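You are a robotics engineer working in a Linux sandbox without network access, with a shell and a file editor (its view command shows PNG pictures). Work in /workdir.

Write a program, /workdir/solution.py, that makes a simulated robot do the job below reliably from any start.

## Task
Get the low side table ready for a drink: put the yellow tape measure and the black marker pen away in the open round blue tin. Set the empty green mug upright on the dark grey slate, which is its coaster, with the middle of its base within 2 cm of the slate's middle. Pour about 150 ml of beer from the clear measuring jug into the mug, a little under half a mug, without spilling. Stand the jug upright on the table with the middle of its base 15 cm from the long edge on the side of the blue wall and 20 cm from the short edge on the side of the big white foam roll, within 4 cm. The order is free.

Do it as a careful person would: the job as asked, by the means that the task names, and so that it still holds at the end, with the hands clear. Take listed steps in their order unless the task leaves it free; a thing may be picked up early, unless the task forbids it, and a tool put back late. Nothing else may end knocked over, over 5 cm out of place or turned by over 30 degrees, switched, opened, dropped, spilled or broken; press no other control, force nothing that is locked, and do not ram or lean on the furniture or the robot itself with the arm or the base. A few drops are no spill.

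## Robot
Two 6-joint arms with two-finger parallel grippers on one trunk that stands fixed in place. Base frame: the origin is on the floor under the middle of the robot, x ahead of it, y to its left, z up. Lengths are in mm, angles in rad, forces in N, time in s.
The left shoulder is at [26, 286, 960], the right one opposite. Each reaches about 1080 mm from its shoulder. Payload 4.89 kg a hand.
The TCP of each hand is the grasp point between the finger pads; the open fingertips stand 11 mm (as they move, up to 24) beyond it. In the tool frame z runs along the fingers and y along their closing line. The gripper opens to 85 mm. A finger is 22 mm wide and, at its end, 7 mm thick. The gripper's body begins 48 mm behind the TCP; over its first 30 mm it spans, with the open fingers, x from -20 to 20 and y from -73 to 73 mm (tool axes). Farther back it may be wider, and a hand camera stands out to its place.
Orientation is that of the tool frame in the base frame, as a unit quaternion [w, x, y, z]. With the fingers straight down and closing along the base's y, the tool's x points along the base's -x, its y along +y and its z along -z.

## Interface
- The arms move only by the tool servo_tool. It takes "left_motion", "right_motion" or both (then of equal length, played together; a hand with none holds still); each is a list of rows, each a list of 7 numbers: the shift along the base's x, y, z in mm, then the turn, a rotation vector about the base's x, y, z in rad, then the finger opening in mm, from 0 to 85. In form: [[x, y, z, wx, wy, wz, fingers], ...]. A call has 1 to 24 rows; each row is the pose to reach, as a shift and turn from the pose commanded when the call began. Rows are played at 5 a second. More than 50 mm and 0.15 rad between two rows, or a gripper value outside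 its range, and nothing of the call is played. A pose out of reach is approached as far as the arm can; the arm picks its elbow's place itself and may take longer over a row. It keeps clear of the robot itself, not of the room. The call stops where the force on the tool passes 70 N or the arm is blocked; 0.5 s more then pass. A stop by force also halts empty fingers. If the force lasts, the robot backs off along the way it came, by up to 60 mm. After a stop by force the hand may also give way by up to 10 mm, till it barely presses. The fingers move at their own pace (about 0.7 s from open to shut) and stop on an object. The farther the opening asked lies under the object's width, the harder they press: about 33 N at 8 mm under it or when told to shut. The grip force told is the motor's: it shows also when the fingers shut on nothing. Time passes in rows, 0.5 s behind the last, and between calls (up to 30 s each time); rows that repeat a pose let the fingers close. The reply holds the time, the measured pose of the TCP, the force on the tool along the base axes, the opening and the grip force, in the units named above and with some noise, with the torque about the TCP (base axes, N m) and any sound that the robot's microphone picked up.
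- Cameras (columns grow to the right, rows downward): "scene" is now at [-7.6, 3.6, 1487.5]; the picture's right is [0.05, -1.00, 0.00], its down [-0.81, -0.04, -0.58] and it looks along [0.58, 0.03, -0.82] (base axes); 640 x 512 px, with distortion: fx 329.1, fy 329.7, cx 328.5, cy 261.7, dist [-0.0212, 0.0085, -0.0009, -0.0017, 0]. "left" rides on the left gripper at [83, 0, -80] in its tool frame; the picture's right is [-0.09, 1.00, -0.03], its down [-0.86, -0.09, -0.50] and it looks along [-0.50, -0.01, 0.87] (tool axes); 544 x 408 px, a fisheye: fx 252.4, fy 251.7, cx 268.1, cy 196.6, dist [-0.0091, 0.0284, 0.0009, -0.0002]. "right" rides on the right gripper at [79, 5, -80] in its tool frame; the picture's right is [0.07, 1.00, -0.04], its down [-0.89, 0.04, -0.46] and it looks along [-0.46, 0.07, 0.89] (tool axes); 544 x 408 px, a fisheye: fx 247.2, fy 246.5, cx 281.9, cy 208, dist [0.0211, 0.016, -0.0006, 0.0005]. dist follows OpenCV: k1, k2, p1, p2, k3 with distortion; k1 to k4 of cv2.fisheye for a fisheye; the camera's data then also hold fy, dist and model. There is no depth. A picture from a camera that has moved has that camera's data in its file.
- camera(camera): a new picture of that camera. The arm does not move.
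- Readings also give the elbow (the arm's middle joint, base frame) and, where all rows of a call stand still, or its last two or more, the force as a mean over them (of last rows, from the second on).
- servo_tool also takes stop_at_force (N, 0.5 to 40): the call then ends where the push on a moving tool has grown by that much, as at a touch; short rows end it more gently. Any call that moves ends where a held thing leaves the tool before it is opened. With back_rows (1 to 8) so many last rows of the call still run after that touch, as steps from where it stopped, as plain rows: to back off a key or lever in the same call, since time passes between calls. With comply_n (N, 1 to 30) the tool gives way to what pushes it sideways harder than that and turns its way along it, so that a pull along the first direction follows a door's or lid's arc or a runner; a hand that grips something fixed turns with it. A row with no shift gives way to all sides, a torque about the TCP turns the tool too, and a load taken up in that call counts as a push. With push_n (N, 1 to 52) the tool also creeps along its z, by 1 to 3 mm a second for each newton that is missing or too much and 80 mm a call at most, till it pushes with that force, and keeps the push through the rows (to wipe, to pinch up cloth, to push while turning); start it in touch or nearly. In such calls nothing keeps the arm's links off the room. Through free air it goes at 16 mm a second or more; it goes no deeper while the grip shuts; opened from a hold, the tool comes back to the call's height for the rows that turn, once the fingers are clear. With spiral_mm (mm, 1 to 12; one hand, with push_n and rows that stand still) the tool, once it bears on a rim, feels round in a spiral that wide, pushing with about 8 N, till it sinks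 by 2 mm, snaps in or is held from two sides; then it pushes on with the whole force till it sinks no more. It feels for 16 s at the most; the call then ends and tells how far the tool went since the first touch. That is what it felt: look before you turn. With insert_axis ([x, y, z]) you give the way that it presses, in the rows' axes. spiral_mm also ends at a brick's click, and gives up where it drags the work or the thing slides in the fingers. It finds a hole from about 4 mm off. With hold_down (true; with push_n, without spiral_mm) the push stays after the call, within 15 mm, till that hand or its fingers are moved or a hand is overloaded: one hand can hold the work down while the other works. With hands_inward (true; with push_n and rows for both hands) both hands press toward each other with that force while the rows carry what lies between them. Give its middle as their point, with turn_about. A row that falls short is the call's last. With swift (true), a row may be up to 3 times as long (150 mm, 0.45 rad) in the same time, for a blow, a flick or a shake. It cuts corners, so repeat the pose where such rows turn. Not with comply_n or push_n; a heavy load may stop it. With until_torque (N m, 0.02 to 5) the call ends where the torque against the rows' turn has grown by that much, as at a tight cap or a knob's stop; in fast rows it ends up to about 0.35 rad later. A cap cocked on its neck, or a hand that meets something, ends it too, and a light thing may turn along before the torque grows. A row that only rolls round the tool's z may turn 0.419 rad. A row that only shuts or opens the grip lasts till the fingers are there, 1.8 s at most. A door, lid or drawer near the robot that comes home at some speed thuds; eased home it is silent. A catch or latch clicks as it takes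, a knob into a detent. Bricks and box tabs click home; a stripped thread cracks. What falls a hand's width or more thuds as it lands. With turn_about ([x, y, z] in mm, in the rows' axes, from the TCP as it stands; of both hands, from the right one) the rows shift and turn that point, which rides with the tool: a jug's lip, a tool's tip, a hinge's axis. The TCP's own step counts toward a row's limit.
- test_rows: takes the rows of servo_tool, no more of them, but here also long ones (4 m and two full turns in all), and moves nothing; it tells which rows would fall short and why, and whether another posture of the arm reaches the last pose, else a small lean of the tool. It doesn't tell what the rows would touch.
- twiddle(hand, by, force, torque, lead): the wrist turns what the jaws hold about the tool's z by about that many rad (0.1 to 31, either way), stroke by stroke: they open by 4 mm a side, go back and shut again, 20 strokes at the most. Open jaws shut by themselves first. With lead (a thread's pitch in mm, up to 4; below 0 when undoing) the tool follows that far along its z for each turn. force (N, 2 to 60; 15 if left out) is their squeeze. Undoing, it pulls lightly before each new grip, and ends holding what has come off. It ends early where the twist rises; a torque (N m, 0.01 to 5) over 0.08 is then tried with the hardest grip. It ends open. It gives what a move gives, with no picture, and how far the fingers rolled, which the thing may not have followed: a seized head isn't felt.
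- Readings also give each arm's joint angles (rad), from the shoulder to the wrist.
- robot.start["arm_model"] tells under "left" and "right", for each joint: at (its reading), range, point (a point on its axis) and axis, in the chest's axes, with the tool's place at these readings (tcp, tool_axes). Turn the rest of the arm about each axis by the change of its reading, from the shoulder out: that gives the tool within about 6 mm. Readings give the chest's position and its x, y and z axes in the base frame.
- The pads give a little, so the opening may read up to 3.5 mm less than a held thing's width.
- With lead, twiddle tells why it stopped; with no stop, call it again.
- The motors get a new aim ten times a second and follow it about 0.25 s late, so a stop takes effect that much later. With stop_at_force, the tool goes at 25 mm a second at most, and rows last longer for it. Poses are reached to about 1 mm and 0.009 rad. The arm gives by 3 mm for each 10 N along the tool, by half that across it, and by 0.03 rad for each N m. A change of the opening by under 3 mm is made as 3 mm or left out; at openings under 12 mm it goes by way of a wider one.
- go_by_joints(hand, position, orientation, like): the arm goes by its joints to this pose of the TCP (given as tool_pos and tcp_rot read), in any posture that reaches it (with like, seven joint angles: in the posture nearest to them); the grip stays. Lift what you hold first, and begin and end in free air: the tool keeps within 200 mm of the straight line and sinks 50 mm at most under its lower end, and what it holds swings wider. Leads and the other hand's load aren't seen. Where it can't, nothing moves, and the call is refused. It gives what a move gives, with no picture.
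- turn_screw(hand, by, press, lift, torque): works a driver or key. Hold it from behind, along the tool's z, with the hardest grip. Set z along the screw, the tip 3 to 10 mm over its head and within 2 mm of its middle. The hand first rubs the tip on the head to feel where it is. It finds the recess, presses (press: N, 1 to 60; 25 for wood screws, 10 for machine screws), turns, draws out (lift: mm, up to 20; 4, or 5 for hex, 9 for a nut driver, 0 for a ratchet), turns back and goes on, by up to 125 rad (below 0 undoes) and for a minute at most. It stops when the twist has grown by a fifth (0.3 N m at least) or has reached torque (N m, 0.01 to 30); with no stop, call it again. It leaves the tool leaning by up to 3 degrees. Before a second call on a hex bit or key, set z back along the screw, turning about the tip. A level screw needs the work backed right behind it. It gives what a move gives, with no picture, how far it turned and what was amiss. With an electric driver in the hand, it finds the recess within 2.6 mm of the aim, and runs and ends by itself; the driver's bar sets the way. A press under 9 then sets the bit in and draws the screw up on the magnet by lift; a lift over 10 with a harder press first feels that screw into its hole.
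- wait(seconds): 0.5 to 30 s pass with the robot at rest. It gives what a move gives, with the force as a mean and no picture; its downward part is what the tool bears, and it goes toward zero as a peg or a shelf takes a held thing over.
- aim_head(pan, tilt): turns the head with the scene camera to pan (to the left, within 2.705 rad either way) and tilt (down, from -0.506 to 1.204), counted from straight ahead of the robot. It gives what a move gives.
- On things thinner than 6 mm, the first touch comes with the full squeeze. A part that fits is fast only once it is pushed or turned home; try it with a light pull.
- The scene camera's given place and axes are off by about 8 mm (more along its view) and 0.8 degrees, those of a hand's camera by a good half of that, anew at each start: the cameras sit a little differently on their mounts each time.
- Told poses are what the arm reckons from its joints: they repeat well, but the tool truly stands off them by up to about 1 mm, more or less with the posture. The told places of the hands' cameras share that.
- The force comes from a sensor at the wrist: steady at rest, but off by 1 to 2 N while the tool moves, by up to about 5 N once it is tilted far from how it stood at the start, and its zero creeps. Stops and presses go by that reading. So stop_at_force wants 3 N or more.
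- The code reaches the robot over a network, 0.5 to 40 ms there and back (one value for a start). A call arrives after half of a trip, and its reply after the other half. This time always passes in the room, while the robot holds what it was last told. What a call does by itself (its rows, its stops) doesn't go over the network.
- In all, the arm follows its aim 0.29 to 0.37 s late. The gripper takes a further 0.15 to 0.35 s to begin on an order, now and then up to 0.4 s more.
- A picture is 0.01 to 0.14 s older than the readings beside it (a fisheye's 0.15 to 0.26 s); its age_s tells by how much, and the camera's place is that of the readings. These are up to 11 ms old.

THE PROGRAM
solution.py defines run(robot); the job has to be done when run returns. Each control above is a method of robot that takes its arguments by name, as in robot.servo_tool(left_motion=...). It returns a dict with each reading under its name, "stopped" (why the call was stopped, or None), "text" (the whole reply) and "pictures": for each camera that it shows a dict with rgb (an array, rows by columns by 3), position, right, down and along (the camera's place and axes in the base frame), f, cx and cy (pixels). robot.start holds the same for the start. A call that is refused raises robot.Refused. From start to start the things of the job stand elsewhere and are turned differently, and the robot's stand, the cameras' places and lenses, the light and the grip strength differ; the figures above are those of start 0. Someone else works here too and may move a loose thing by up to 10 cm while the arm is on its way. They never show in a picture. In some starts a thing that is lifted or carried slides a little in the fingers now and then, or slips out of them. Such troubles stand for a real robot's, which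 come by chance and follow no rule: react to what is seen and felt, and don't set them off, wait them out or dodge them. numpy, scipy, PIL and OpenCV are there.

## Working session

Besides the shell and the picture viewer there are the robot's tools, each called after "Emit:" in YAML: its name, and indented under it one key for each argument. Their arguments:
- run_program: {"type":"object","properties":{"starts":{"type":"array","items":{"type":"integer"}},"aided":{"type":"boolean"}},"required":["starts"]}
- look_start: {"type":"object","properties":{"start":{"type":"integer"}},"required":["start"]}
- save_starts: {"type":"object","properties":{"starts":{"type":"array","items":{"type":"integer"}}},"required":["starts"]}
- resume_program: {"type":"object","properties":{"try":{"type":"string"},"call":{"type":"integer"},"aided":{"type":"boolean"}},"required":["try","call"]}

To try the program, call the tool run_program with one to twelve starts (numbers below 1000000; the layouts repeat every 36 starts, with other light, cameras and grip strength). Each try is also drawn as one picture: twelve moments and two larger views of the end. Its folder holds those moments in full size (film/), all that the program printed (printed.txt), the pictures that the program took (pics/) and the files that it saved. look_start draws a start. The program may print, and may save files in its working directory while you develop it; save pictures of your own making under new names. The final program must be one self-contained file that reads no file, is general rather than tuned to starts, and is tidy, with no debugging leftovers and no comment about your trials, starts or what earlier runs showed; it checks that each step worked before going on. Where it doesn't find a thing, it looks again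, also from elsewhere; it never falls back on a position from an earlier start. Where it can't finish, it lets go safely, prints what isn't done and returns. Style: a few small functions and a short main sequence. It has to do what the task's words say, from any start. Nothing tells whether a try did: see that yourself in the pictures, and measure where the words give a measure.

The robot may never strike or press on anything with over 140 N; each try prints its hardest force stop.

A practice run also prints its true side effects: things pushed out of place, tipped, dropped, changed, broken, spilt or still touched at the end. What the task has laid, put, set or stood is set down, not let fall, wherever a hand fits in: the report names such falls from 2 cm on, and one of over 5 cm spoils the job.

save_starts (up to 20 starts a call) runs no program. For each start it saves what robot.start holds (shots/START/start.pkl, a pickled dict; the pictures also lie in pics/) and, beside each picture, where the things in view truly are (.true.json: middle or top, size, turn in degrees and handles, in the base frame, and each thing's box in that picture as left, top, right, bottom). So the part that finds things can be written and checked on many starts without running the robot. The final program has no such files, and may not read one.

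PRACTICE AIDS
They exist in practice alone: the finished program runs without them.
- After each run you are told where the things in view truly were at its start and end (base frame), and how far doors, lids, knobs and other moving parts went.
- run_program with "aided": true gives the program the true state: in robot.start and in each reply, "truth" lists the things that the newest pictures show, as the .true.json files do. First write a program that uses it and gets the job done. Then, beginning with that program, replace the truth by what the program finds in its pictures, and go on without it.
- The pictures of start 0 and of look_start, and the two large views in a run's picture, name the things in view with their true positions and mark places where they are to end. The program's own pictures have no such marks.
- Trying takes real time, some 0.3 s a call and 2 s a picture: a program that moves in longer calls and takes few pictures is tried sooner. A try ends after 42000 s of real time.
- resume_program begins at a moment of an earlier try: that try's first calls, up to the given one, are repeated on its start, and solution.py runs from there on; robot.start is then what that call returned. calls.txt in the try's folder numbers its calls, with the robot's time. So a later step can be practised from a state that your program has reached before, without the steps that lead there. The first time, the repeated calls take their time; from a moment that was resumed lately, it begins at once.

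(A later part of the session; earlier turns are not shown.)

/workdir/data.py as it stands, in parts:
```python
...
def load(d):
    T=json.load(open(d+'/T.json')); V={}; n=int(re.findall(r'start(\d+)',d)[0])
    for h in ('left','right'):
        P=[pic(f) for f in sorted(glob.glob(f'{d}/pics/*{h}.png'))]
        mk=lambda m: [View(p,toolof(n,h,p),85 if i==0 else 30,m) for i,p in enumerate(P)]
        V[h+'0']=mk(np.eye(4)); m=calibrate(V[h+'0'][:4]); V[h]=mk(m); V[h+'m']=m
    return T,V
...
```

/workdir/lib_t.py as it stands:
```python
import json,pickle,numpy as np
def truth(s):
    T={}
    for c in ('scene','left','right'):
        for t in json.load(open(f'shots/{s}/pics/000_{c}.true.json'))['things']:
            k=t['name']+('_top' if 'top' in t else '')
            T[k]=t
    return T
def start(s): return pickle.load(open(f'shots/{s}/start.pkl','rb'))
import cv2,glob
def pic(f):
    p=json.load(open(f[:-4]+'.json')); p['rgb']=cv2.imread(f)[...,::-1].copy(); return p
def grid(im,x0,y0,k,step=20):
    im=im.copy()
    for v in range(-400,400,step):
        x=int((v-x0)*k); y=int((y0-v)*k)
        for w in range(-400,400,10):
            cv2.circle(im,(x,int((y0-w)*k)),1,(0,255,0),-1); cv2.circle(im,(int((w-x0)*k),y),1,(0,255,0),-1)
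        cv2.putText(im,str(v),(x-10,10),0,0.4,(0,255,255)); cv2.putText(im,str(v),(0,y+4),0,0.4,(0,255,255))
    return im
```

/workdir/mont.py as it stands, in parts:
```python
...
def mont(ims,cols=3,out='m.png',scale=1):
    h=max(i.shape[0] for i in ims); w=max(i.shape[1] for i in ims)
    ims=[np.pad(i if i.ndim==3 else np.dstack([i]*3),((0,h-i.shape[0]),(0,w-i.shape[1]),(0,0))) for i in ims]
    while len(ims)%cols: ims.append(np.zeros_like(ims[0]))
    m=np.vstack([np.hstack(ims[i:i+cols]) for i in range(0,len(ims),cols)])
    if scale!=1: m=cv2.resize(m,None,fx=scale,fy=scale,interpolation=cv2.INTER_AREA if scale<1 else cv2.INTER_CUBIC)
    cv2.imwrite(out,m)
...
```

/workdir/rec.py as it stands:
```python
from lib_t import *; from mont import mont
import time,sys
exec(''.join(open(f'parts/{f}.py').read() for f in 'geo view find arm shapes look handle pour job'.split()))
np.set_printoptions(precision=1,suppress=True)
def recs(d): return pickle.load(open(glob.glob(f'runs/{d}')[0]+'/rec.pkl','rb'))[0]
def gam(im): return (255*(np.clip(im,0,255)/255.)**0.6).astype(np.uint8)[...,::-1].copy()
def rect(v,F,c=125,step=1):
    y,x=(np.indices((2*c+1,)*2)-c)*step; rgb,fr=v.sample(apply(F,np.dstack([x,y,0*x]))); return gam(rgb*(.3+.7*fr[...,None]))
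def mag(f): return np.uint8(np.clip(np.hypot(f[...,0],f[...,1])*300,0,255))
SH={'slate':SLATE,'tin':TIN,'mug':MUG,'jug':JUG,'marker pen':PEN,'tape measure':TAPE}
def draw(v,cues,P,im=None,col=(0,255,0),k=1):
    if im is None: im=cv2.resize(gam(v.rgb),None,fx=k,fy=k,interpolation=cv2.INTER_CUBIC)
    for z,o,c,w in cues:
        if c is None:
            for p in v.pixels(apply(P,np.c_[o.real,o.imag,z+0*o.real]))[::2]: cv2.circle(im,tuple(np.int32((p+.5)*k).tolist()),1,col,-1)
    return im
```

Emit:
run_program:
  starts: [1081,1083,1086,1088,1090,1093,1095,1098,1100,1102,1108,1115]

```text
start 1081: the program ran to its end; ended at 623 s after 401 calls; force stops 0; side effects: none; picture: runs/022_start1081/film.png
truly, at the start (base frame, mm): tape measure middle [443.0, 233.0, 469.0], turned 92.0 degrees; biscuit tin middle [748.0, 72.0, 474.0], turned -7.0 degrees; marker pen middle [529.0, -171.0, 440.0], turned -2.0 degrees; mug middle [508.0, -290.0, 479.0], turned -2.0 degrees; slate top [516.0, 46.0, 441.0], turned -64.0 degrees; measuring jug middle [741.0, -173.0, 504.0], turned -2.0 degrees; low side table top [704.0, 28.0, 432.0], turned -2.0 degrees; marker cap middle [529.0, -219.0, 441.0], turned -2.0 degrees; plastic strip coil middle [634.0, 214.0, 474.0], turned 28.0 degrees; packing foam roll middle [499.0, -626.0, 426.0], turned -2.0 degrees; slate middle [516.0, 46.0, 436.0], turned -64.0 degrees; tape measure lock middle [445.0, 188.0, 472.0], slid to 0.1 (shut 0.0, open 8.0); torch button middle [509.0, 312.0, 469.0], slid to -0.0 (shut 0.0, open 2.0)
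truly, at the end (base frame, mm): tape measure middle [726.0, 76.0, 473.0], turned 93.0 degrees; biscuit tin middle [748.0, 72.0, 474.0], turned -7.0 degrees; mug middle [500.0, 49.0, 488.0], turned 168.0 degrees; measuring jug middle [846.0, -131.0, 504.0], turned -2.0 degrees; low side table top [704.0, 28.0, 432.0], turned -2.0 degrees
truly, parts that move: tape measure lock slides from 0 (shut) to 8 (open) mm: 0.1 at the start, 0.1 to 0.1 on the way, 0.1 at the end; torch button slides from 0 (shut) to 2 (open) mm: -0 at the start, -0 to -0 on the way, -0 at the end; dark cabinet left door turns from 0 (shut) to 100 (open) degrees: 0 at the start, 0 to 0 on the way, 0 at the end; measuring tape slides from 0 (shut) to 204 (open) mm: -0 at the start, -0 to -0 on the way, -0 at the end; tool case lid turns from 0 (shut) to 105 (open) degrees: -0 at the start, -0 to -0 on the way, -0 at the end; kitchen spray trigger turns from 0 (shut) to 19 (open) degrees: -0 at the start, -0 to -0 on the way, -0 at the end
about 156 ml of beer are poured
done: set mug on slate
done: put pen away
done: put tape away
done: pour beer
done: stand jug aside

start 1083: the program ran to its end; ended at 1795 s after 829 calls; force stops 0; side effects: sale mug tipped; picture: runs/022_start1083/film.png
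truly, at the start (base frame, mm): tape measure middle [574.0, 185.0, 485.0], turned -21.0 degrees; biscuit tin middle [822.0, 176.0, 490.0], turned 2.0 degrees; marker pen middle [593.0, -107.0, 456.0], turned 2.0 degrees; mug middle [611.0, -235.0, 495.0], turned 2.0 degrees; slate top [563.0, 62.0, 457.0], turned -20.0 degrees; measuring jug middle [801.0, -141.0, 520.0], turned -87.0 degrees; low side table top [754.0, 104.0, 448.0], turned 2.0 degrees; marker cap middle [597.0, -155.0, 457.0], turned 2.0 degrees; tape measure lock middle [533.0, 201.0, 488.0], slid to 0.1 (shut 0.0, open 8.0); packing foam roll middle [596.0, -563.0, 435.0], turned 2.0 degrees; lot sticker middle [981.0, -212.0, 448.0], turned 2.0 degrees; plastic strip coil middle [647.0, 370.0, 485.0], turned 17.0 degrees; spray head middle [826.0, -612.0, 400.0], turned -162.0 degrees; orange torch middle [499.0, 360.0, 468.0], turned 91.0 degrees; dark cabinet left door middle [764.0, 646.0, 835.0], turned to 0.0 degrees (shut 0.0, open 100.0); kitchen spray trigger middle [860.0, -601.0, 473.0], turned to -0.0 degrees (shut 0.0, open 19.0)
truly, at the end (base frame, mm): tape measure middle [555.0, 176.0, 467.0], turned -42.0 degrees; biscuit tin middle [822.0, 176.0, 490.0], turned 2.0 degrees; marker pen middle [839.0, 185.0, 460.0], turned 8.0 degrees; mug middle [388.0, 171.0, 38.0], turned -91.0 degrees; slate top [563.0, 62.0, 457.0], turned -20.0 degrees; measuring jug middle [888.0, -67.0, 520.0], turned -88.0 degrees; low side table top [754.0, 104.0, 448.0], turned 2.0 degrees
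truly, parts that move: tape measure lock slides from 0 (shut) to 8 (open) mm: 0.1 at the start, 0.1 to 0.5 on the way, 0.5 at the end; dark cabinet left door turns from 0 (shut) to 100 (open) degrees: 0 at the start, 0 to 0 on the way, 0 at the end; kitchen spray trigger turns from 0 (shut) to 19 (open) degrees: -0 at the start, -0 to -0 on the way, -0 at the end; torch button slides from 0 (shut) to 2 (open) mm: -0 at the start, -0 to -0 on the way, -0 at the end; tool case lid turns from 0 (shut) to 105 (open) degrees: -0 at the start, -0 to -0 on the way, -0 at the end; dark cabinet right door turns from 0 (shut) to 100 (open) degrees: 0 at the start, 0 to 0 on the way, 0 at the end; measuring tape slides from 0 (shut) to 204 (open) mm: -0 at the start, -0 to -0 on the way, -0 at the end
put tape away: the tape measure has slipped in the fingers
put tape away: the tape measure did not come down at its place
put tape away: the tape measure did not come down at its place
put tape away: the tape measure did not come down at its place
put tape away: the tape measure did not come down at its place
put tape away: the tape measure has left the fingers
pour beer: the mug is not to be seen
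pour beer: the mug is not to be seen
pour beer: the mug is not to be seen
pour beer: the mug is not to be seen
pour beer: the mug is not to be seen
pour beer: the mug is not to be seen
put tape away: the fingers met something over the tape measure
put tape away: the fingers met something over the tape measure
set mug on slate: the mug is not to be seen
set mug on slate: the mug is not to be seen
NOT DONE: set mug on slate
done: put pen away
NOT DONE: put tape away
NOT DONE: pour beer
done: stand jug aside

start 1086: the program ran to its end; ended at 640 s after 404 calls; force stops 0; side effects: none; picture: runs/022_start1086/film.png
truly, at the start (base frame, mm): tape measure middle [532.0, 206.0, 486.0], turned -93.0 degrees; biscuit tin middle [825.0, 161.0, 491.0], turned 3.0 degrees; marker pen middle [600.0, -125.0, 457.0], turned 3.0 degrees; mug middle [777.0, -223.0, 496.0], turned 3.0 degrees; slate top [545.0, 32.0, 458.0], turned -89.0 degrees; measuring jug middle [746.0, -41.0, 521.0], turned 6.0 degrees; low side table top [758.0, 88.0, 449.0], turned 3.0 degrees; plastic strip coil middle [697.0, 333.0, 486.0], turned 17.0 degrees; tape measure lock middle [534.0, 250.0, 489.0], slid to 0.1 (shut 0.0, open 8.0); torch button middle [560.0, 367.0, 486.0], slid to -0.0 (shut 0.0, open 2.0); marker cap middle [605.0, -174.0, 458.0], turned 3.0 degrees; dark cabinet left door middle [762.0, 629.0, 836.0], turned to 0.0 degrees (shut 0.0, open 100.0)
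truly, at the end (base frame, mm): tape measure middle [809.0, 149.0, 490.0], turned -63.0 degrees; biscuit tin middle [825.0, 161.0, 491.0], turned 3.0 degrees; marker pen middle [838.0, 175.0, 461.0], turned 25.0 degrees; mug middle [528.0, 31.0, 505.0], turned -176.0 degrees; slate top [545.0, 32.0, 458.0], turned -89.0 degrees; measuring jug middle [904.0, -76.0, 521.0], turned -51.0 degrees; low side table top [758.0, 88.0, 449.0], turned 3.0 degrees
truly, parts that move: tape measure lock slides from 0 (shut) to 8 (open) mm: 0.1 at the start, 0.1 to 0.1 on the way, 0.1 at the end; torch button slides from 0 (shut) to 2 (open) mm: -0 at the start, -0 to -0 on the way, -0 at the end; dark cabinet left door turns from 0 (shut) to 100 (open) degrees: 0 at the start, 0 to 0 on the way, 0 at the end; tool case lid turns from 0 (shut) to 105 (open) degrees: -0 at the start, -0 to -0 on the way, -0 at the end; kitchen spray trigger turns from 0 (shut) to 19 (open) degrees: -0 at the start, -0 to -0 on the way, -0 at the end; dark cabinet right door turns from 0 (shut) to 100 (open) degrees: 0 at the start, 0 to 0 on the way, 0 at the end; measuring tape slides from 0 (shut) to 204 (open) mm: -0 at the start, -0 to -0 on the way, -0 at the end
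about 153 ml of beer are poured
done: set mug on slate
done: put pen away
done: put tape away
done: pour beer
done: stand jug aside

start 1088: the program ran to its end; ended at 666 s after 427 calls; force stops 0; side effects: none; picture: runs/022_start1088/film.png
truly, at the start (base frame, mm): tape measure middle [574.0, 227.0, 471.0], turned 67.0 degrees; biscuit tin middle [872.0, 109.0, 476.0], turned -3.0 degrees; marker pen middle [619.0, -153.0, 442.0], turned -3.0 degrees; mug middle [856.0, -129.0, 481.0], turned -3.0 degrees; slate top [596.0, 39.0, 443.0], turned 31.0 degrees; measuring jug middle [998.0, -158.0, 506.0], turned -98.0 degrees; low side table top [798.0, 43.0, 434.0], turned -3.0 degrees; torch button middle [617.0, 359.0, 471.0], slid to -0.0 (shut 0.0, open 2.0); plastic strip coil middle [710.0, 251.0, 476.0], turned -25.0 degrees; dark cabinet left door middle [858.0, 581.0, 821.0], turned to 0.0 degrees (shut 0.0, open 100.0); orange torch middle [617.0, 353.0, 454.0], turned 87.0 degrees; tape measure lock middle [557.0, 186.0, 474.0], slid to 0.1 (shut 0.0, open 8.0); measuring tape middle [569.0, 215.0, 440.0], slid to -0.0 (shut 0.0, open 204.0); marker cap middle [619.0, -201.0, 443.0], turned -3.0 degrees
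truly, at the end (base frame, mm): tape measure middle [849.0, 112.0, 475.0], turned 97.0 degrees; biscuit tin middle [873.0, 109.0, 476.0], turned -3.0 degrees; mug middle [579.0, 38.0, 490.0], turned 177.0 degrees; slate top [596.0, 39.0, 443.0], turned 31.0 degrees; measuring jug middle [929.0, -133.0, 506.0], turned -46.0 degrees; low side table top [798.0, 43.0, 434.0], turned -3.0 degrees
truly, parts that move: torch button slides from 0 (shut) to 2 (open) mm: -0 at the start, -0 to -0 on the way, -0 at the end; dark cabinet left door turns from 0 (shut) to 100 (open) degrees: 0 at the start, 0 to 0 on the way, 0 at the end; tape measure lock slides from 0 (shut) to 8 (open) mm: 0.1 at the start, 0.1 to 0.1 on the way, 0.1 at the end; measuring tape slides from 0 (shut) to 204 (open) mm: -0 at the start, -0 to -0 on the way, -0 at the end; tool case lid turns from 0 (shut) to 105 (open) degrees: -0 at the start, -0 to -0 on the way, -0 at the end; dark cabinet right door turns from 0 (shut) to 100 (open) degrees: 0 at the start, 0 to 0 on the way, 0 at the end
about 152 ml of beer are poured
done: set mug on slate
done: put pen away
done: put tape away
done: pour beer
done: stand jug aside

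start 1090: the program ran to its end; ended at 715 s after 439 calls; force stops 0; side effects: none; picture: runs/022_start1090/film.png
truly, at the start (base frame, mm): tape measure middle [648.0, 267.0, 469.0], turned -95.0 degrees; biscuit tin middle [851.0, 241.0, 475.0], turned 5.0 degrees; marker pen middle [639.0, -54.0, 440.0], turned 5.0 degrees; mug middle [824.0, -155.0, 480.0], turned 5.0 degrees; slate top [624.0, 113.0, 441.0], turned 173.0 degrees; measuring jug middle [849.0, -30.0, 505.0], turned 5.0 degrees; low side table top [787.0, 166.0, 432.0], turned 5.0 degrees; marker cap middle [645.0, -102.0, 441.0], turned 5.0 degrees; packing foam roll middle [668.0, -510.0, 420.0], turned 5.0 degrees; torch button middle [544.0, 455.0, 470.0], slid to -0.0 (shut 0.0, open 2.0); plastic strip coil middle [694.0, 412.0, 471.0], turned -3.0 degrees; dark cabinet left door middle [766.0, 707.0, 819.0], turned to 0.0 degrees (shut 0.0, open 100.0); orange torch middle [543.0, 448.0, 452.0], turned 86.0 degrees
truly, at the end (base frame, mm): tape measure middle [834.0, 230.0, 473.0], turned -65.0 degrees; biscuit tin middle [851.0, 241.0, 475.0], turned 5.0 degrees; marker pen middle [865.0, 256.0, 444.0], turned 22.0 degrees; mug middle [606.0, 112.0, 489.0], turned 179.0 degrees; measuring jug middle [924.0, 4.0, 505.0], turned -110.0 degrees; low side table top [787.0, 166.0, 432.0], turned 5.0 degrees
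truly, parts that move: torch button slides from 0 (shut) to 2 (open) mm: -0 at the start, -0 to -0 on the way, -0 at the end; dark cabinet left door turns from 0 (shut) to 100 (open) degrees: 0 at the start, 0 to 0 on the way, 0 at the end; tape measure lock slides from 0 (shut) to 8 (open) mm: 0.1 at the start, 0.1 to 0.1 on the way, 0.1 at the end; tool case lid turns from 0 (shut) to 105 (open) degrees: -0 at the start, -0 to -0 on the way, -0 at the end; kitchen spray trigger turns from 0 (shut) to 19 (open) degrees: -0 at the start, -0 to -0 on the way, -0 at the end; dark cabinet right door turns from 0 (shut) to 100 (open) degrees: 0 at the start, 0 to 0 on the way, 0 at the end; measuring tape slides from 0 (shut) to 204 (open) mm: -0 at the start, -0 to -0 on the way, -0 at the end
about 155 ml of beer are poured
done: set mug on slate
done: put pen away
done: put tape away
done: pour beer
done: stand jug aside

start 1093: the program ran to its end; ended at 677 s after 410 calls; force stops 0; side effects: none; picture: runs/022_start1093/film.png
truly, at the start (base frame, mm): tape measure middle [651.0, 203.0, 474.0], turned 4.0 degrees; biscuit tin middle [851.0, 129.0, 479.0], turned 0.0 degrees; marker pen middle [614.0, -148.0, 445.0], turned 0.0 degrees; mug middle [695.0, -264.0, 484.0], turned 0.0 degrees; slate top [654.0, 39.0, 446.0], turned -104.0 degrees; measuring jug middle [856.0, -210.0, 509.0], turned 86.0 degrees; low side table top [781.0, 59.0, 437.0], turned 0.0 degrees; plastic strip coil middle [725.0, 328.0, 474.0], turned 5.0 degrees; tape measure lock middle [607.0, 200.0, 477.0], slid to 0.1 (shut 0.0, open 8.0); torch button middle [580.0, 316.0, 474.0], slid to -0.0 (shut 0.0, open 2.0); dark cabinet left door middle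 [807.0, 599.0, 823.0], turned to 0.0 degrees (shut 0.0, open 100.0); orange torch middle [582.0, 309.0, 457.0], turned 106.0 degrees; marker cap middle [617.0, -196.0, 445.0], turned 0.0 degrees; measuring tape middle [638.0, 202.0, 443.0], slid to -0.0 (shut 0.0, open 204.0); packing foam roll middle [604.0, -604.0, 447.0], turned 0.0 degrees; lid middle [930.0, 329.0, 454.0], turned 0.0 degrees
truly, at the end (base frame, mm): tape measure middle [825.0, 124.0, 478.0], turned -84.0 degrees; biscuit tin middle [851.0, 129.0, 479.0], turned 0.0 degrees; mug middle [637.0, 39.0, 493.0], turned -177.0 degrees; slate top [654.0, 39.0, 446.0], turned -104.0 degrees; measuring jug middle [895.0, -96.0, 509.0], turned 179.0 degrees; low side table top [781.0, 59.0, 437.0], turned 0.0 degrees
truly, parts that move: tape measure lock slides from 0 (shut) to 8 (open) mm: 0.1 at the start, 0.1 to 0.1 on the way, 0.1 at the end; torch button slides from 0 (shut) to 2 (open) mm: -0 at the start, -0 to -0 on the way, -0 at the end; dark cabinet left door turns from 0 (shut) to 100 (open) degrees: 0 at the start, 0 to 0 on the way, 0 at the end; measuring tape slides from 0 (shut) to 204 (open) mm: -0 at the start, -0 to -0 on the way, -0 at the end; tool case lid turns from 0 (shut) to 105 (open) degrees: -0 at the start, -0 to -0 on the way, -0 at the end; dark cabinet right door turns from 0 (shut) to 100 (open) degrees: 0 at the start, 0 to 0 on the way, 0 at the end; kitchen spray trigger turns from 0 (shut) to 19 (open) degrees: -0 at the start, -0 to -0 on the way, -0 at the end
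about 161 ml of beer are poured
done: set mug on slate
done: put pen away
done: put tape away
done: pour beer
done: stand jug aside

start 1095: the program ran to its end; ended at 687 s after 432 calls; force stops 0; side effects: none; picture: runs/022_start1095/film.png
truly, at the start (base frame, mm): tape measure middle [593.0, 217.0, 478.0], turned 85.0 degrees; biscuit tin middle [827.0, 174.0, 484.0], turned 1.0 degrees; marker pen middle [597.0, -107.0, 449.0], turned 1.0 degrees; mug middle [790.0, -212.0, 489.0], turned 1.0 degrees; slate top [565.0, 57.0, 450.0], turned 150.0 degrees; measuring jug middle [786.0, -64.0, 514.0], turned -77.0 degrees; low side table top [759.0, 102.0, 441.0], turned 1.0 degrees; tape measure lock middle [589.0, 173.0, 481.0], slid to 0.1 (shut 0.0, open 8.0); measuring tape middle [592.0, 204.0, 447.0], slid to -0.0 (shut 0.0, open 204.0); slate middle [565.0, 57.0, 446.0], turned 150.0 degrees; plastic strip coil middle [667.0, 385.0, 484.0], turned 36.0 degrees; torch button middle [524.0, 383.0, 479.0], slid to -0.0 (shut 0.0, open 2.0); marker cap middle [600.0, -156.0, 450.0], turned 1.0 degrees; orange torch middle [521.0, 377.0, 461.0], turned 63.0 degrees; packing foam roll middle [596.0, -564.0, 449.0], turned 1.0 degrees
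truly, at the end (base frame, mm): tape measure middle [806.0, 170.0, 482.0], turned 114.0 degrees; biscuit tin middle [827.0, 174.0, 484.0], turned 1.0 degrees; mug middle [549.0, 54.0, 498.0], turned -176.0 degrees; measuring jug middle [895.0, -70.0, 514.0], turned -81.0 degrees; low side table top [759.0, 102.0, 441.0], turned 1.0 degrees
truly, parts that move: tape measure lock slides from 0 (shut) to 8 (open) mm: 0.1 at the start, 0.1 to 0.1 on the way, 0.1 at the end; measuring tape slides from 0 (shut) to 204 (open) mm: -0 at the start, -0 to -0 on the way, -0 at the end; torch button slides from 0 (shut) to 2 (open) mm: -0 at the start, -0 to -0 on the way, -0 at the end; tool case lid turns from 0 (shut) to 105 (open) degrees: -0 at the start, -0 to -0 on the way, -0 at the end; kitchen spray trigger turns from 0 (shut) to 19 (open) degrees: -0 at the start, -0 to -0 on the way, -0 at the end; dark cabinet left door turns from 0 (shut) to 100 (open) degrees: 0 at the start, 0 to 0 on the way, 0 at the end; dark cabinet right door turns from 0 (shut) to 100 (open) degrees: 0 at the start, 0 to 0 on the way, 0 at the end
set mug on slate: the mug has been moved
about 154 ml of beer are poured
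done: set mug on slate
done: put pen away
done: put tape away
done: pour beer
done: stand jug aside

start 1098: the program ran to its end; ended at 870 s after 553 calls; force stops 0; side effects: none; picture: runs/022_start1098/film.png
truly, at the start (base frame, mm): tape measure middle [652.0, 120.0, 483.0], turned -19.0 degrees; biscuit tin middle [846.0, 29.0, 489.0], turned -4.0 degrees; marker pen middle [591.0, -230.0, 454.0], turned -4.0 degrees; mug middle [776.0, -349.0, 494.0], turned -4.0 degrees; slate top [562.0, -35.0, 455.0], turned 30.0 degrees; measuring jug middle [970.0, -224.0, 519.0], turned 68.0 degrees; low side table top [772.0, -36.0, 446.0], turned -4.0 degrees; marker cap middle [590.0, -278.0, 455.0], turned -4.0 degrees; tape measure lock middle [610.0, 134.0, 486.0], slid to 0.1 (shut 0.0, open 8.0); slate middle [562.0, -35.0, 451.0], turned 30.0 degrees
truly, at the end (base frame, mm): tape measure middle [868.0, 41.0, 487.0], turned 98.0 degrees; biscuit tin middle [847.0, 29.0, 489.0], turned -4.0 degrees; marker pen middle [831.0, 32.0, 458.0], turned 6.0 degrees; mug middle [546.0, -37.0, 503.0], turned -173.0 degrees; slate top [562.0, -35.0, 455.0], turned 30.0 degrees; measuring jug middle [901.0, -211.0, 519.0], turned -43.0 degrees; low side table top [772.0, -36.0, 446.0], turned -4.0 degrees
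truly, parts that move: tape measure lock slides from 0 (shut) to 8 (open) mm: 0.1 at the start, 0.1 to 0.4 on the way, 0.4 at the end; dark cabinet left door turns from 0 (shut) to 100 (open) degrees: 0 at the start, 0 to 0 on the way, 0 at the end; torch button slides from 0 (shut) to 2 (open) mm: -0 at the start, -0 to -0 on the way, -0 at the end; tool case lid turns from 0 (shut) to 105 (open) degrees: -0 at the start, -0 to -0 on the way, -0 at the end; kitchen spray trigger turns from 0 (shut) to 19 (open) degrees: -0 at the start, -0 to -0 on the way, -0 at the end; measuring tape slides from 0 (shut) to 204 (open) mm: -0 at the start, -0 to -0 on the way, -0 at the end; receiver carton flap turns from 0 (shut) to 150 (open) degrees: 17.3 at the start, 17.3 to 17.3 on the way, 17.3 at the end
set mug on slate: the mug has been moved
put tape away: the tape measure has left the fingers
pour beer: the jug has slipped in the fingers
about 150 ml of beer are poured
done: set mug on slate
done: put pen away
done: put tape away
done: pour beer
done: stand jug aside

start 1100: the program ran to its end; ended at 634 s after 407 calls; force stops 0; side effects: none; picture: runs/022_start1100/film.png
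truly, at the start (base frame, mm): tape measure middle [469.0, 320.0, 481.0], turned -61.0 degrees; biscuit tin middle [803.0, 251.0, 486.0], turned 6.0 degrees; marker pen middle [596.0, -49.0, 452.0], turned 6.0 degrees; mug middle [597.0, -178.0, 491.0], turned 6.0 degrees; slate top [564.0, 131.0, 453.0], turned 63.0 degrees; measuring jug middle [806.0, -20.0, 516.0], turned 6.0 degrees; low side table top [741.0, 174.0, 444.0], turned 6.0 degrees; plastic strip coil middle [656.0, 389.0, 486.0], turned 59.0 degrees; torch button middle [500.0, 419.0, 481.0], slid to -0.0 (shut 0.0, open 2.0); tape measure lock middle [447.0, 359.0, 484.0], slid to 0.1 (shut 0.0, open 8.0); orange torch middle [503.0, 413.0, 463.0], turned 117.0 degrees; marker cap middle [603.0, -97.0, 452.0], turned 6.0 degrees; dark cabinet left door middle [711.0, 714.0, 830.0], turned to 0.0 degrees (shut 0.0, open 100.0); slate middle [564.0, 131.0, 448.0], turned 63.0 degrees
truly, at the end (base frame, mm): tape measure middle [784.0, 238.0, 485.0], turned -61.0 degrees; biscuit tin middle [803.0, 251.0, 486.0], turned 6.0 degrees; mug middle [547.0, 129.0, 500.0], turned -176.0 degrees; slate top [564.0, 131.0, 453.0], turned 63.0 degrees; measuring jug middle [893.0, 16.0, 516.0], turned -53.0 degrees; low side table top [741.0, 174.0, 444.0], turned 6.0 degrees
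truly, parts that move: torch button slides from 0 (shut) to 2 (open) mm: -0 at the start, -0 to -0 on the way, -0 at the end; tape measure lock slides from 0 (shut) to 8 (open) mm: 0.1 at the start, 0.1 to 0.1 on the way, 0.1 at the end; dark cabinet left door turns from 0 (shut) to 100 (open) degrees: 0 at the start, 0 to 0 on the way, 0 at the end; tool case lid turns from 0 (shut) to 105 (open) degrees: -0 at the start, -0 to -0 on the way, -0 at the end; dark cabinet right door turns from 0 (shut) to 100 (open) degrees: 0 at the start, 0 to 0 on the way, 0 at the end; measuring tape slides from 0 (shut) to 204 (open) mm: -0 at the start, -0 to -0 on the way, -0 at the end
about 148 ml of beer are poured
done: set mug on slate
done: put pen away
done: put tape away
done: pour beer
done: stand jug aside

start 1102: the program ran to its end; ended at 633 s after 401 calls; force stops 0; side effects: none; picture: runs/022_start1102/film.png
truly, at the start (base frame, mm): tape measure middle [497.0, 188.0, 477.0], turned 86.0 degrees; biscuit tin middle [870.0, 75.0, 483.0], turned 93.0 degrees; marker pen middle [570.0, -177.0, 448.0], turned 1.0 degrees; mug middle [668.0, -292.0, 488.0], turned 1.0 degrees; slate top [581.0, 57.0, 449.0], turned -152.0 degrees; measuring jug middle [781.0, -169.0, 513.0], turned 1.0 degrees; low side table top [735.0, 31.0, 440.0], turned 1.0 degrees; dark cabinet left door middle [757.0, 572.0, 827.0], turned to 0.0 degrees (shut 0.0, open 100.0); plastic strip coil middle [611.0, 271.0, 481.0], turned -38.0 degrees; marker cap middle [572.0, -225.0, 449.0], turned 1.0 degrees; packing foam roll middle [562.0, -633.0, 453.0], turned 1.0 degrees; lid middle [882.0, 302.0, 457.0], turned 1.0 degrees; tape measure lock middle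 [494.0, 143.0, 480.0], slid to 0.1 (shut 0.0, open 8.0)
truly, at the end (base frame, mm): tape measure middle [886.0, 89.0, 481.0], turned 113.0 degrees; biscuit tin middle [871.0, 75.0, 483.0], turned 93.0 degrees; marker pen middle [852.0, 73.0, 452.0], turned 20.0 degrees; mug middle [563.0, 56.0, 497.0], turned -174.0 degrees; slate top [581.0, 57.0, 449.0], turned -152.0 degrees; measuring jug middle [880.0, -128.0, 513.0], turned 1.0 degrees; low side table top [735.0, 31.0, 440.0], turned 1.0 degrees
truly, parts that move: dark cabinet left door turns from 0 (shut) to 100 (open) degrees: 0 at the start, 0 to 0 on the way, 0 at the end; tape measure lock slides from 0 (shut) to 8 (open) mm: 0.1 at the start, 0.1 to 0.1 on the way, 0.1 at the end; torch button slides from 0 (shut) to 2 (open) mm: -0 at the start, -0 to -0 on the way, -0 at the end; measuring tape slides from 0 (shut) to 204 (open) mm: -0 at the start, -0 to -0 on the way, -0 at the end; tool case lid turns from 0 (shut) to 105 (open) degrees: -0 at the start, -0 to -0 on the way, -0 at the end; kitchen spray trigger turns from 0 (shut) to 19 (open) degrees: -0 at the start, -0 to -0 on the way, -0 at the end; receiver carton flap turns from 0 (shut) to 150 (open) degrees: 15.9 at the start, 15.9 to 15.9 on the way, 15.9 at the end; dark cabinet right door turns from 0 (shut) to 100 (open) degrees: 0 at the start, 0 to 0 on the way, 0 at the end
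about 148 ml of beer are poured
done: set mug on slate
done: put pen away
done: put tape away
done: pour beer
done: stand jug aside

start 1108: the program ran to its end; ended at 625 s after 402 calls; force stops 0; side effects: none; picture: runs/022_start1108/film.png
truly, at the start (base frame, mm): tape measure middle [480.0, 33.0, 469.0], turned -48.0 degrees; biscuit tin middle [775.0, 41.0, 474.0], turned -3.0 degrees; marker pen middle [525.0, -224.0, 440.0], turned -3.0 degrees; mug middle [653.0, -355.0, 479.0], turned -3.0 degrees; slate top [492.0, -91.0, 441.0], turned 3.0 degrees; measuring jug middle [741.0, -195.0, 504.0], turned -14.0 degrees; low side table top [702.0, -25.0, 432.0], turned -3.0 degrees; plastic strip coil middle [633.0, 253.0, 469.0], turned 35.0 degrees; marker cap middle [526.0, -272.0, 440.0], turned -2.0 degrees; tape measure lock middle [450.0, 66.0, 472.0], slid to 0.1 (shut 0.0, open 8.0); packing foam roll middle [494.0, -679.0, 448.0], turned -3.0 degrees; torch button middle [472.0, 298.0, 469.0], slid to -0.0 (shut 0.0, open 2.0); orange torch middle [469.0, 292.0, 452.0], turned 65.0 degrees; dark cabinet left door middle [753.0, 514.0, 818.0], turned to 0.0 degrees (shut 0.0, open 100.0); slate middle [492.0, -91.0, 436.0], turned 3.0 degrees; lid middle [863.0, 238.0, 449.0], turned -3.0 degrees
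truly, at the end (base frame, mm): tape measure middle [755.0, 35.0, 473.0], turned -78.0 degrees; biscuit tin middle [775.0, 41.0, 474.0], turned -3.0 degrees; marker pen middle [792.0, 50.0, 444.0], turned 10.0 degrees; mug middle [476.0, -91.0, 488.0], turned 176.0 degrees; slate top [492.0, -91.0, 441.0], turned 3.0 degrees; measuring jug middle [836.0, -195.0, 504.0], turned -13.0 degrees; low side table top [702.0, -25.0, 432.0], turned -3.0 degrees
truly, parts that move: tape measure lock slides from 0 (shut) to 8 (open) mm: 0.1 at the start, 0.1 to 0.1 on the way, 0.1 at the end; torch button slides from 0 (shut) to 2 (open) mm: -0 at the start, -0 to -0 on the way, -0 at the end; dark cabinet left door turns from 0 (shut) to 100 (open) degrees: 0 at the start, 0 to 0 on the way, 0 at the end; tool case lid turns from 0 (shut) to 105 (open) degrees: -0 at the start, -0 to -0 on the way, -0 at the end; kitchen spray trigger turns from 0 (shut) to 19 (open) degrees: -0 at the start, -0 to -0 on the way, -0 at the end; dark cabinet right door turns from 0 (shut) to 100 (open) degrees: 0 at the start, 0 to 0 on the way, 0 at the end; measuring tape slides from 0 (shut) to 204 (open) mm: -0 at the start, -0 to -0 on the way, -0 at the end
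about 145 ml of beer are poured
done: set mug on slate
done: put pen away
done: put tape away
done: pour beer
done: stand jug aside

start 1115: the program ran to its end; ended at 639 s after 407 calls; force stops 0; side effects: none; picture: runs/022_start1115/film.png
truly, at the start (base frame, mm): tape measure middle [447.0, 252.0, 470.0], turned -38.0 degrees; biscuit tin middle [773.0, 195.0, 476.0], turned 6.0 degrees; marker pen middle [568.0, -106.0, 441.0], turned 6.0 degrees; mug middle [835.0, -183.0, 481.0], turned 6.0 degrees; slate top [464.0, 65.0, 442.0], turned -66.0 degrees; measuring jug middle [770.0, -50.0, 506.0], turned 16.0 degrees; low side table top [711.0, 118.0, 433.0], turned 6.0 degrees; plastic strip coil middle [605.0, 375.0, 472.0], turned -22.0 degrees; packing foam roll middle [608.0, -560.0, 440.0], turned 6.0 degrees; marker cap middle [576.0, -154.0, 442.0], turned 7.0 degrees; lid middle [830.0, 403.0, 450.0], turned 6.0 degrees; torch button middle [514.0, 356.0, 471.0], slid to -0.0 (shut 0.0, open 2.0); dark cabinet left door middle [677.0, 658.0, 820.0], turned to 0.0 degrees (shut 0.0, open 100.0); orange torch middle [516.0, 349.0, 453.0], turned 102.0 degrees; spray head middle [841.0, -590.0, 385.0], turned -158.0 degrees
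truly, at the end (base frame, mm): tape measure middle [756.0, 184.0, 474.0], turned -66.0 degrees; biscuit tin middle [773.0, 195.0, 476.0], turned 6.0 degrees; mug middle [450.0, 62.0, 490.0], turned -163.0 degrees; slate top [464.0, 65.0, 442.0], turned -66.0 degrees; measuring jug middle [867.0, -37.0, 506.0], turned -44.0 degrees; low side table top [711.0, 118.0, 433.0], turned 6.0 degrees
truly, parts that move: torch button slides from 0 (shut) to 2 (open) mm: -0 at the start, -0 to -0 on the way, -0 at the end; dark cabinet left door turns from 0 (shut) to 100 (open) degrees: 0 at the start, 0 to 0 on the way, 0 at the end; tape measure lock slides from 0 (shut) to 8 (open) mm: 0.1 at the start, 0.1 to 0.1 on the way, 0.1 at the end; tool case lid turns from 0 (shut) to 105 (open) degrees: -0 at the start, -0 to -0 on the way, -0 at the end; kitchen spray trigger turns from 0 (shut) to 19 (open) degrees: -0 at the start, -0 to -0 on the way, -0 at the end; dark cabinet right door turns from 0 (shut) to 100 (open) degrees: 0 at the start, 0 to 0 on the way, 0 at the end; measuring tape slides from 0 (shut) to 204 (open) mm: -0 at the start, -0 to -0 on the way, -0 at the end
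about 158 ml of beer are poured
done: set mug on slate
done: put pen away
done: put tape away
done: pour beer
done: stand jug aside
```

View /workdir/runs/022_start1083/film.png

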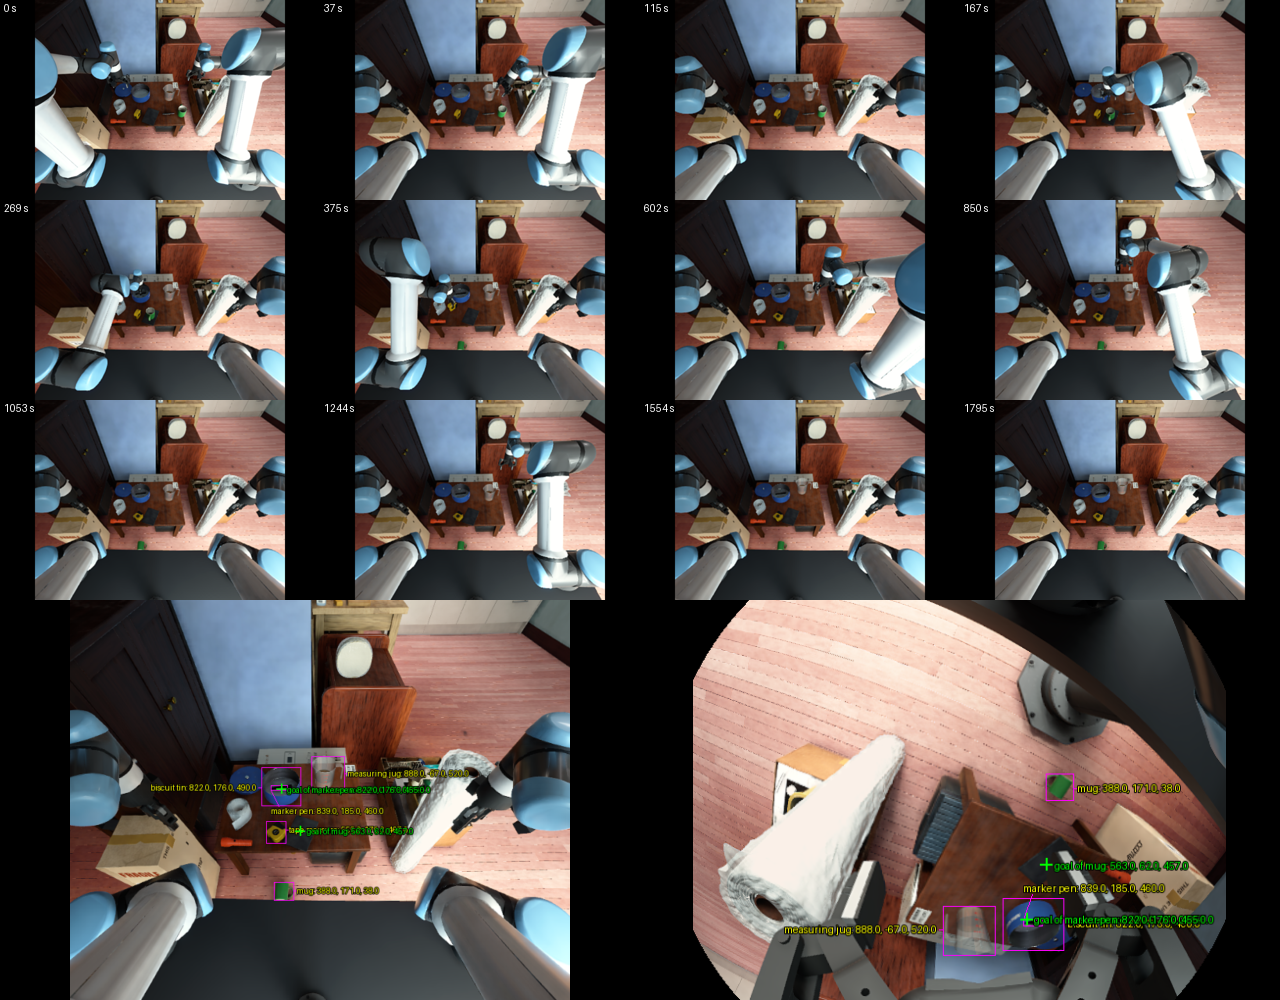

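```bash
cd /workdir/runs/022_start1083 && ls; ls film; ls pics | wc -l; head -3 calls.txt | cut -c1-400; grep -n "stop_at_force" calls.txt | cut -c1-300
```

```text
calls.txt
film
film.png
pics
printed.txt
solution.py
00_0s.png
01_37s.png
02_115s.png
03_167s.png
04_269s.png
05_375s.png
06_602s.png
07_850s.png
08_1053s.png
09_1244s.png
10_1554s.png
11_1795s.png
476
1 3.9 s servo_tool
2 5.3 s servo_tool
3 6.3 s wait
```

```bash
cd /workdir && cat mont.py; awk '$2>285 && $2<420' runs/022_start1083/calls.txt | awk '{printf "%s:%s:%s ", $1,$2,substr($4,1,3)}'; echo; ls runs/022_start1083/pics | grep png | sed -n '40,75p' | tr '\n' ' '; cat runs/022_start1083/pics/$(ls runs/022_start1083/pics | grep json | sed -n 50p)
```

```text
import cv2,numpy as np,sys,glob
def mont(ims,cols=3,out='m.png',scale=1):
    h=max(i.shape[0] for i in ims); w=max(i.shape[1] for i in ims)
    ims=[np.pad(i if i.ndim==3 else np.dstack([i]*3),((0,h-i.shape[0]),(0,w-i.shape[1]),(0,0))) for i in ims]
    while len(ims)%cols: ims.append(np.zeros_like(ims[0]))
    m=np.vstack([np.hstack(ims[i:i+cols]) for i in range(0,len(ims),cols)])
    if scale!=1: m=cv2.resize(m,None,fx=scale,fy=scale,interpolation=cv2.INTER_AREA if scale<1 else cv2.INTER_CUBIC)
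    cv2.imwrite(out,m)
if __name__=='__main__':
    mont([cv2.imread(f) for f in sys.argv[3:]],int(sys.argv[1]),scale=float(sys.argv[2]))
144:286.8:ser 145:287.8:wai 146:287.8:cam 147:289.9:ser 148:290.9:wai 149:290.9:cam 150:292.8:ser 151:293.8:wai 152:293.8:cam 153:296.1:ser 154:297.0:ser 155:299.8:ser 156:300.9:wai 157:300.9:cam 158:302.9:ser 159:303.9:wai 160:303.9:cam 161:306.0:ser 162:307.0:wai 163:307.0:cam 164:311.4:ser 165:312.4:wai 166:312.4:cam 167:314.3:ser 168:315.3:wai 169:315.3:cam 170:317.4:ser 171:318.4:wai 172:318.4:cam 173:321.9:ser 174:322.9:wai 175:322.9:cam 176:324.8:ser 177:325.8:wai 178:325.8:cam 179:327.7:ser 180:328.7:wai 181:328.7:cam 182:333.8:ser 183:334.9:wai 184:334.9:cam 185:337.0:ser 186:340.9:ser 187:342.0:wai 188:342.0:cam 189:344.6:ser 190:348.2:ser 191:348.2:cam 192:349.3:ser 193:353.1:ser 194:358.1:ser 195:359.0:ser 196:362.1:ser 197:363.1:ser 198:364.0:ser 199:366.6:ser 200:367.6:ser 201:370.1:ser 202:375.1:ser 203:378.7:ser 204:379.7:ser 205:381.7:ser 206:382.6:ser 207:386.7:ser 208:387.7:wai 209:387.7:cam 210:389.7:ser 211:390.8:wai 212:390.8:cam 213:392.6:ser 214:393.6:wai 215:393.6:cam 216:397.9:ser 217:399.0:wai 218:399.0:cam 219:400.8:ser 220:401.9:wai 221:401.9:cam 222:403.9:ser 223:404.9:wai 224:404.9:cam 225:411.0:ser 226:412.0:wai 227:412.0:cam 228:417.5:ser 229:418.5:wai 230:418.5:cam 
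165_left.png 168_left.png 172_left.png 175_left.png 178_left.png 181_left.png 187_left.png 190_left.png 193_left.png 196_left.png 199_left.png 203_left.png 206_left.png 209_left.png 212_left.png 216_left.png 220_left.png 223_left.png 243_left.png 246_left.png 249_left.png 253_left.png 256_left.png 259_left.png 262_left.png 265_left.png 269_left.png 272_left.png 276_right.png 279_right.png 283_right.png 286_right.png 292_right.png 295_right.png 298_right.png 303_left.png {"position": [781.4, 173.5, 835.5], "right": [0.0213, 0.9979, 0.0596], "down": [0.9035, -0.0448, 0.4263], "along": [0.4281, 0.0448, -0.9026], "f": 240.2, "cx": 281.6, "cy": 203.3, "fy": 239.5, "dist": [-0.0105, 0.0115, 0.0026, 0.0004], "model": "fisheye", "age_s": 0.22}
```

```bash
cd /workdir && python3 - <<'E'
from rec import *
import json
d='runs/022_start1083/'
ims=[]
for n in (212,216,220,223,243,246):
    im=gam(cv2.imread(d+f'pics/{n}_left.png')[...,::-1]); cv2.putText(im,str(n),(5,20),0,.7,(0,255,255),2); ims.append(im); j=json.load(open(d+f'pics/{n}_left.json')); print(n,j['position'],j['along'],j['right'])
mont(ims,3)
E
```

```text
212 [526.8, 65.6, 824.4] [0.4304, 0.0534, -0.901] [0.0274, 0.997, 0.0722]
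216 [499.6, 211.9, 660.4] [0.4139, -0.1219, -0.9021] [0.4141, 0.9077, 0.0673]
220 [499.3, 211.1, 580.2] [0.4138, -0.1225, -0.9021] [0.4144, 0.9077, 0.0668]
223 [499.0, 211.3, 717.4] [0.4134, -0.1248, -0.902] [0.4141, 0.908, 0.0641]
243 [519.7, 177.6, 780.9] [0.4313, 0.0461, -0.901] [0.0278, 0.9975, 0.0643]
246 [519.6, 56.5, 779.7] [0.4297, 0.0512, -0.9015] [0.0189, 0.9977, 0.0657]
```

View /workdir/m.png

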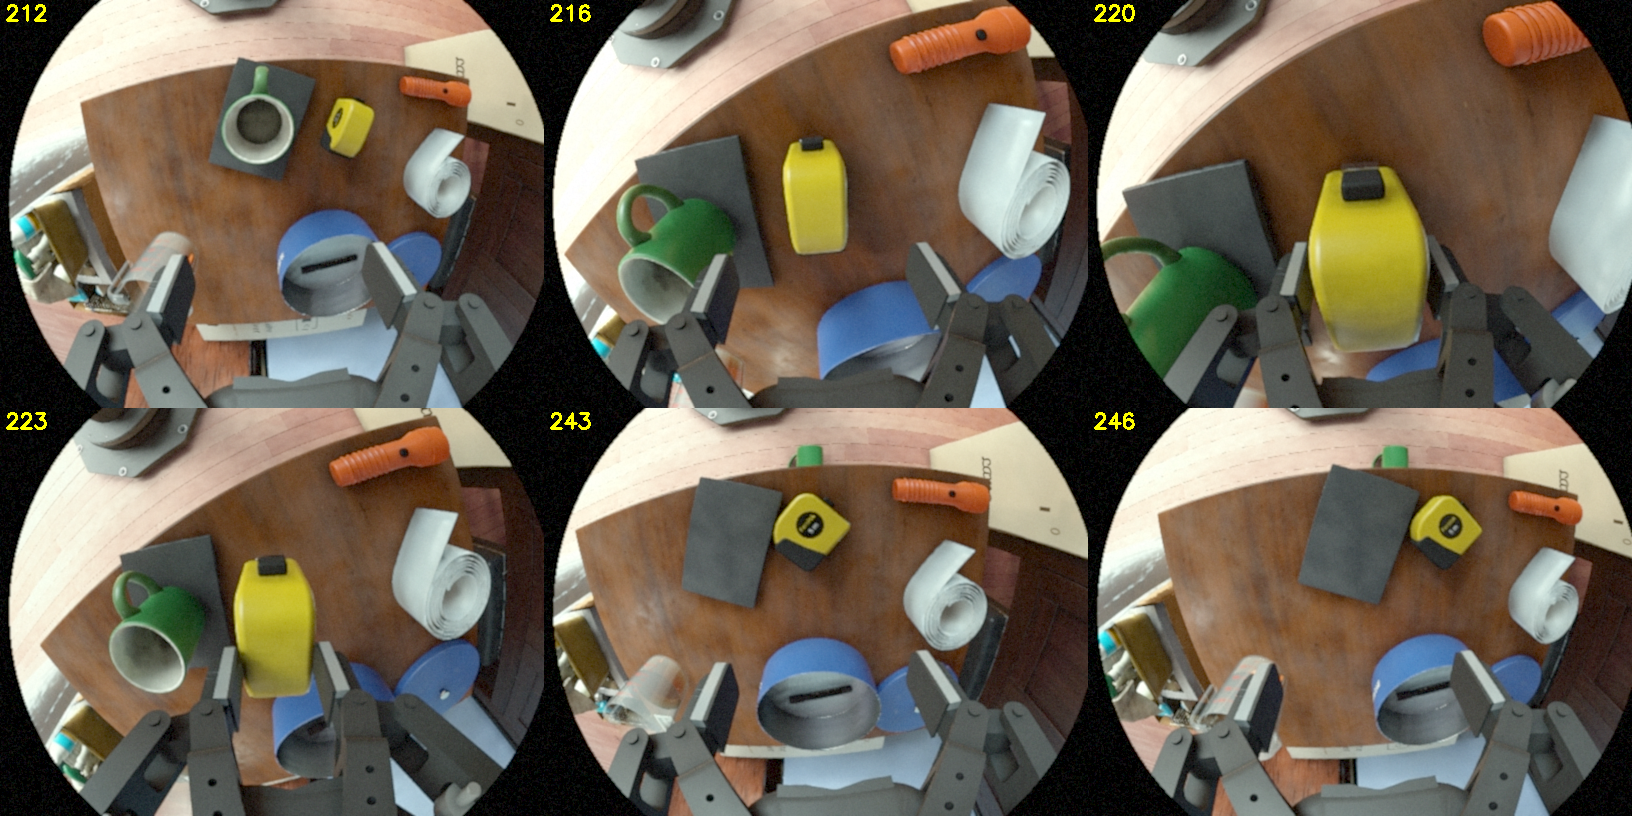

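```bash
cd /workdir && cat > solution.py <<'E'
def run(robot):
    s = robot.start
    print(s['time'], s['left_tool_pos'], s['left_force'], s['left_gripper_width'], s['stopped'])
    r = robot.camera(camera='left')
    print([(t['name'], t.get('centre'), t.get('tilt')) for t in r.get('truth', []) if t['name'] in ('mug', 'tape measure')])
E
python3 - <<'E'
import json,glob
for f in sorted(glob.glob('/workdir/runs/022_start1083/pics/*_left.json')):
    j=json.load(open(f))
    if j['position'][2]<700: print(f[-13:],j['position'])
E
```

```text
147_left.json [579.9, -35.7, 659.8]
151_left.json [579.8, -36.2, 556.2]
157_left.json [822.4, 254.3, 695.1]
216_left.json [499.6, 211.9, 660.4]
220_left.json [499.3, 211.1, 580.2]
```

Emit:
resume_program:
  try: "022_start1083"
  call: 194
  aided: true

```text
start 1083: the program ran to its end; ended at 358 s after 1 calls; force stops 0; side effects: sale mug tipped; tape measure is still touched; picture: runs/023_start1083/film.png
truly, at the start (base frame, mm): tape measure middle [574.0, 185.0, 485.0], turned -21.0 degrees; biscuit tin middle [822.0, 176.0, 490.0], turned 2.0 degrees; marker pen middle [593.0, -107.0, 456.0], turned 2.0 degrees; mug middle [611.0, -235.0, 495.0], turned 2.0 degrees; slate top [563.0, 62.0, 457.0], turned -20.0 degrees; measuring jug middle [801.0, -141.0, 520.0], turned -87.0 degrees; low side table top [754.0, 104.0, 448.0], turned 2.0 degrees; marker cap middle [597.0, -155.0, 457.0], turned 2.0 degrees; tape measure lock middle [533.0, 201.0, 488.0], slid to 0.1 (shut 0.0, open 8.0); packing foam roll middle [596.0, -563.0, 435.0], turned 2.0 degrees; lot sticker middle [981.0, -212.0, 448.0], turned 2.0 degrees; plastic strip coil middle [647.0, 370.0, 485.0], turned 17.0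 degrees; spray head middle [826.0, -612.0, 400.0], turned -162.0 degrees; orange torch middle [499.0, 360.0, 468.0], turned 91.0 degrees; dark cabinet left door middle [764.0, 646.0, 835.0], turned to 0.0 degrees (shut 0.0, open 100.0); kitchen spray trigger middle [860.0, -601.0, 473.0], turned to -0.0 degrees (shut 0.0, open 19.0)
truly, at the end (base frame, mm): tape measure middle [609.0, -98.0, 485.0], turned -46.0 degrees; biscuit tin middle [822.0, 176.0, 490.0], turned 2.0 degrees; mug middle [388.0, 171.0, 38.0], turned -91.0 degrees; slate top [563.0, 62.0, 457.0], turned -20.0 degrees; measuring jug middle [801.0, -141.0, 520.0], turned -87.0 degrees; low side table top [754.0, 104.0, 448.0], turned 2.0 degrees; tape measure lock middle [578.0, -66.0, 488.0], slid to 0.2 (shut 0.0, open 8.0); measuring tape middle [600.0, -89.0, 454.0], slid to -0.0 (shut 0.0, open 204.0); slate middle [563.0, 62.0, 452.0], turned -20.0 degrees; tool case lid middle [729.0, -138.0, 220.0], turned to -0.0 degrees (shut 0.0, open 105.0); lot sticker middle [981.0, -212.0, 448.0], turned 2.0 degrees
truly, parts that move: tape measure lock slides from 0 (shut) to 8 (open) mm: 0.1 at the start, 0.1 to 0.2 on the way, 0.2 at the end; dark cabinet left door turns from 0 (shut) to 100 (open) degrees: 0 at the start, 0 to 0 on the way, 0 at the end; kitchen spray trigger turns from 0 (shut) to 19 (open) degrees: -0 at the start, -0 to -0 on the way, -0 at the end; tool case lid turns from 0 (shut) to 105 (open) degrees: -0 at the start, -0 to -0 on the way, -0 at the end; dark cabinet right door turns from 0 (shut) to 100 (open) degrees: 0 at the start, 0 to 0 on the way, 0 at the end; measuring tape slides from 0 (shut) to 204 (open) mm: -0 at the start, -0 to -0 on the way, -0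 at the end
358.1 [606.7, -95.7, 539.9] [0.4, -0.1, -2.4] 38.1 stopped in row 11 (left hand): the force on the tool changed by as much as was asked; the commanded pose now lies on the row's line, as far along as the tool got
[('tape measure', [609.0, -98.0, 485.0], 0), ('mug', [388.0, 171.0, 38.0], 89)]
```

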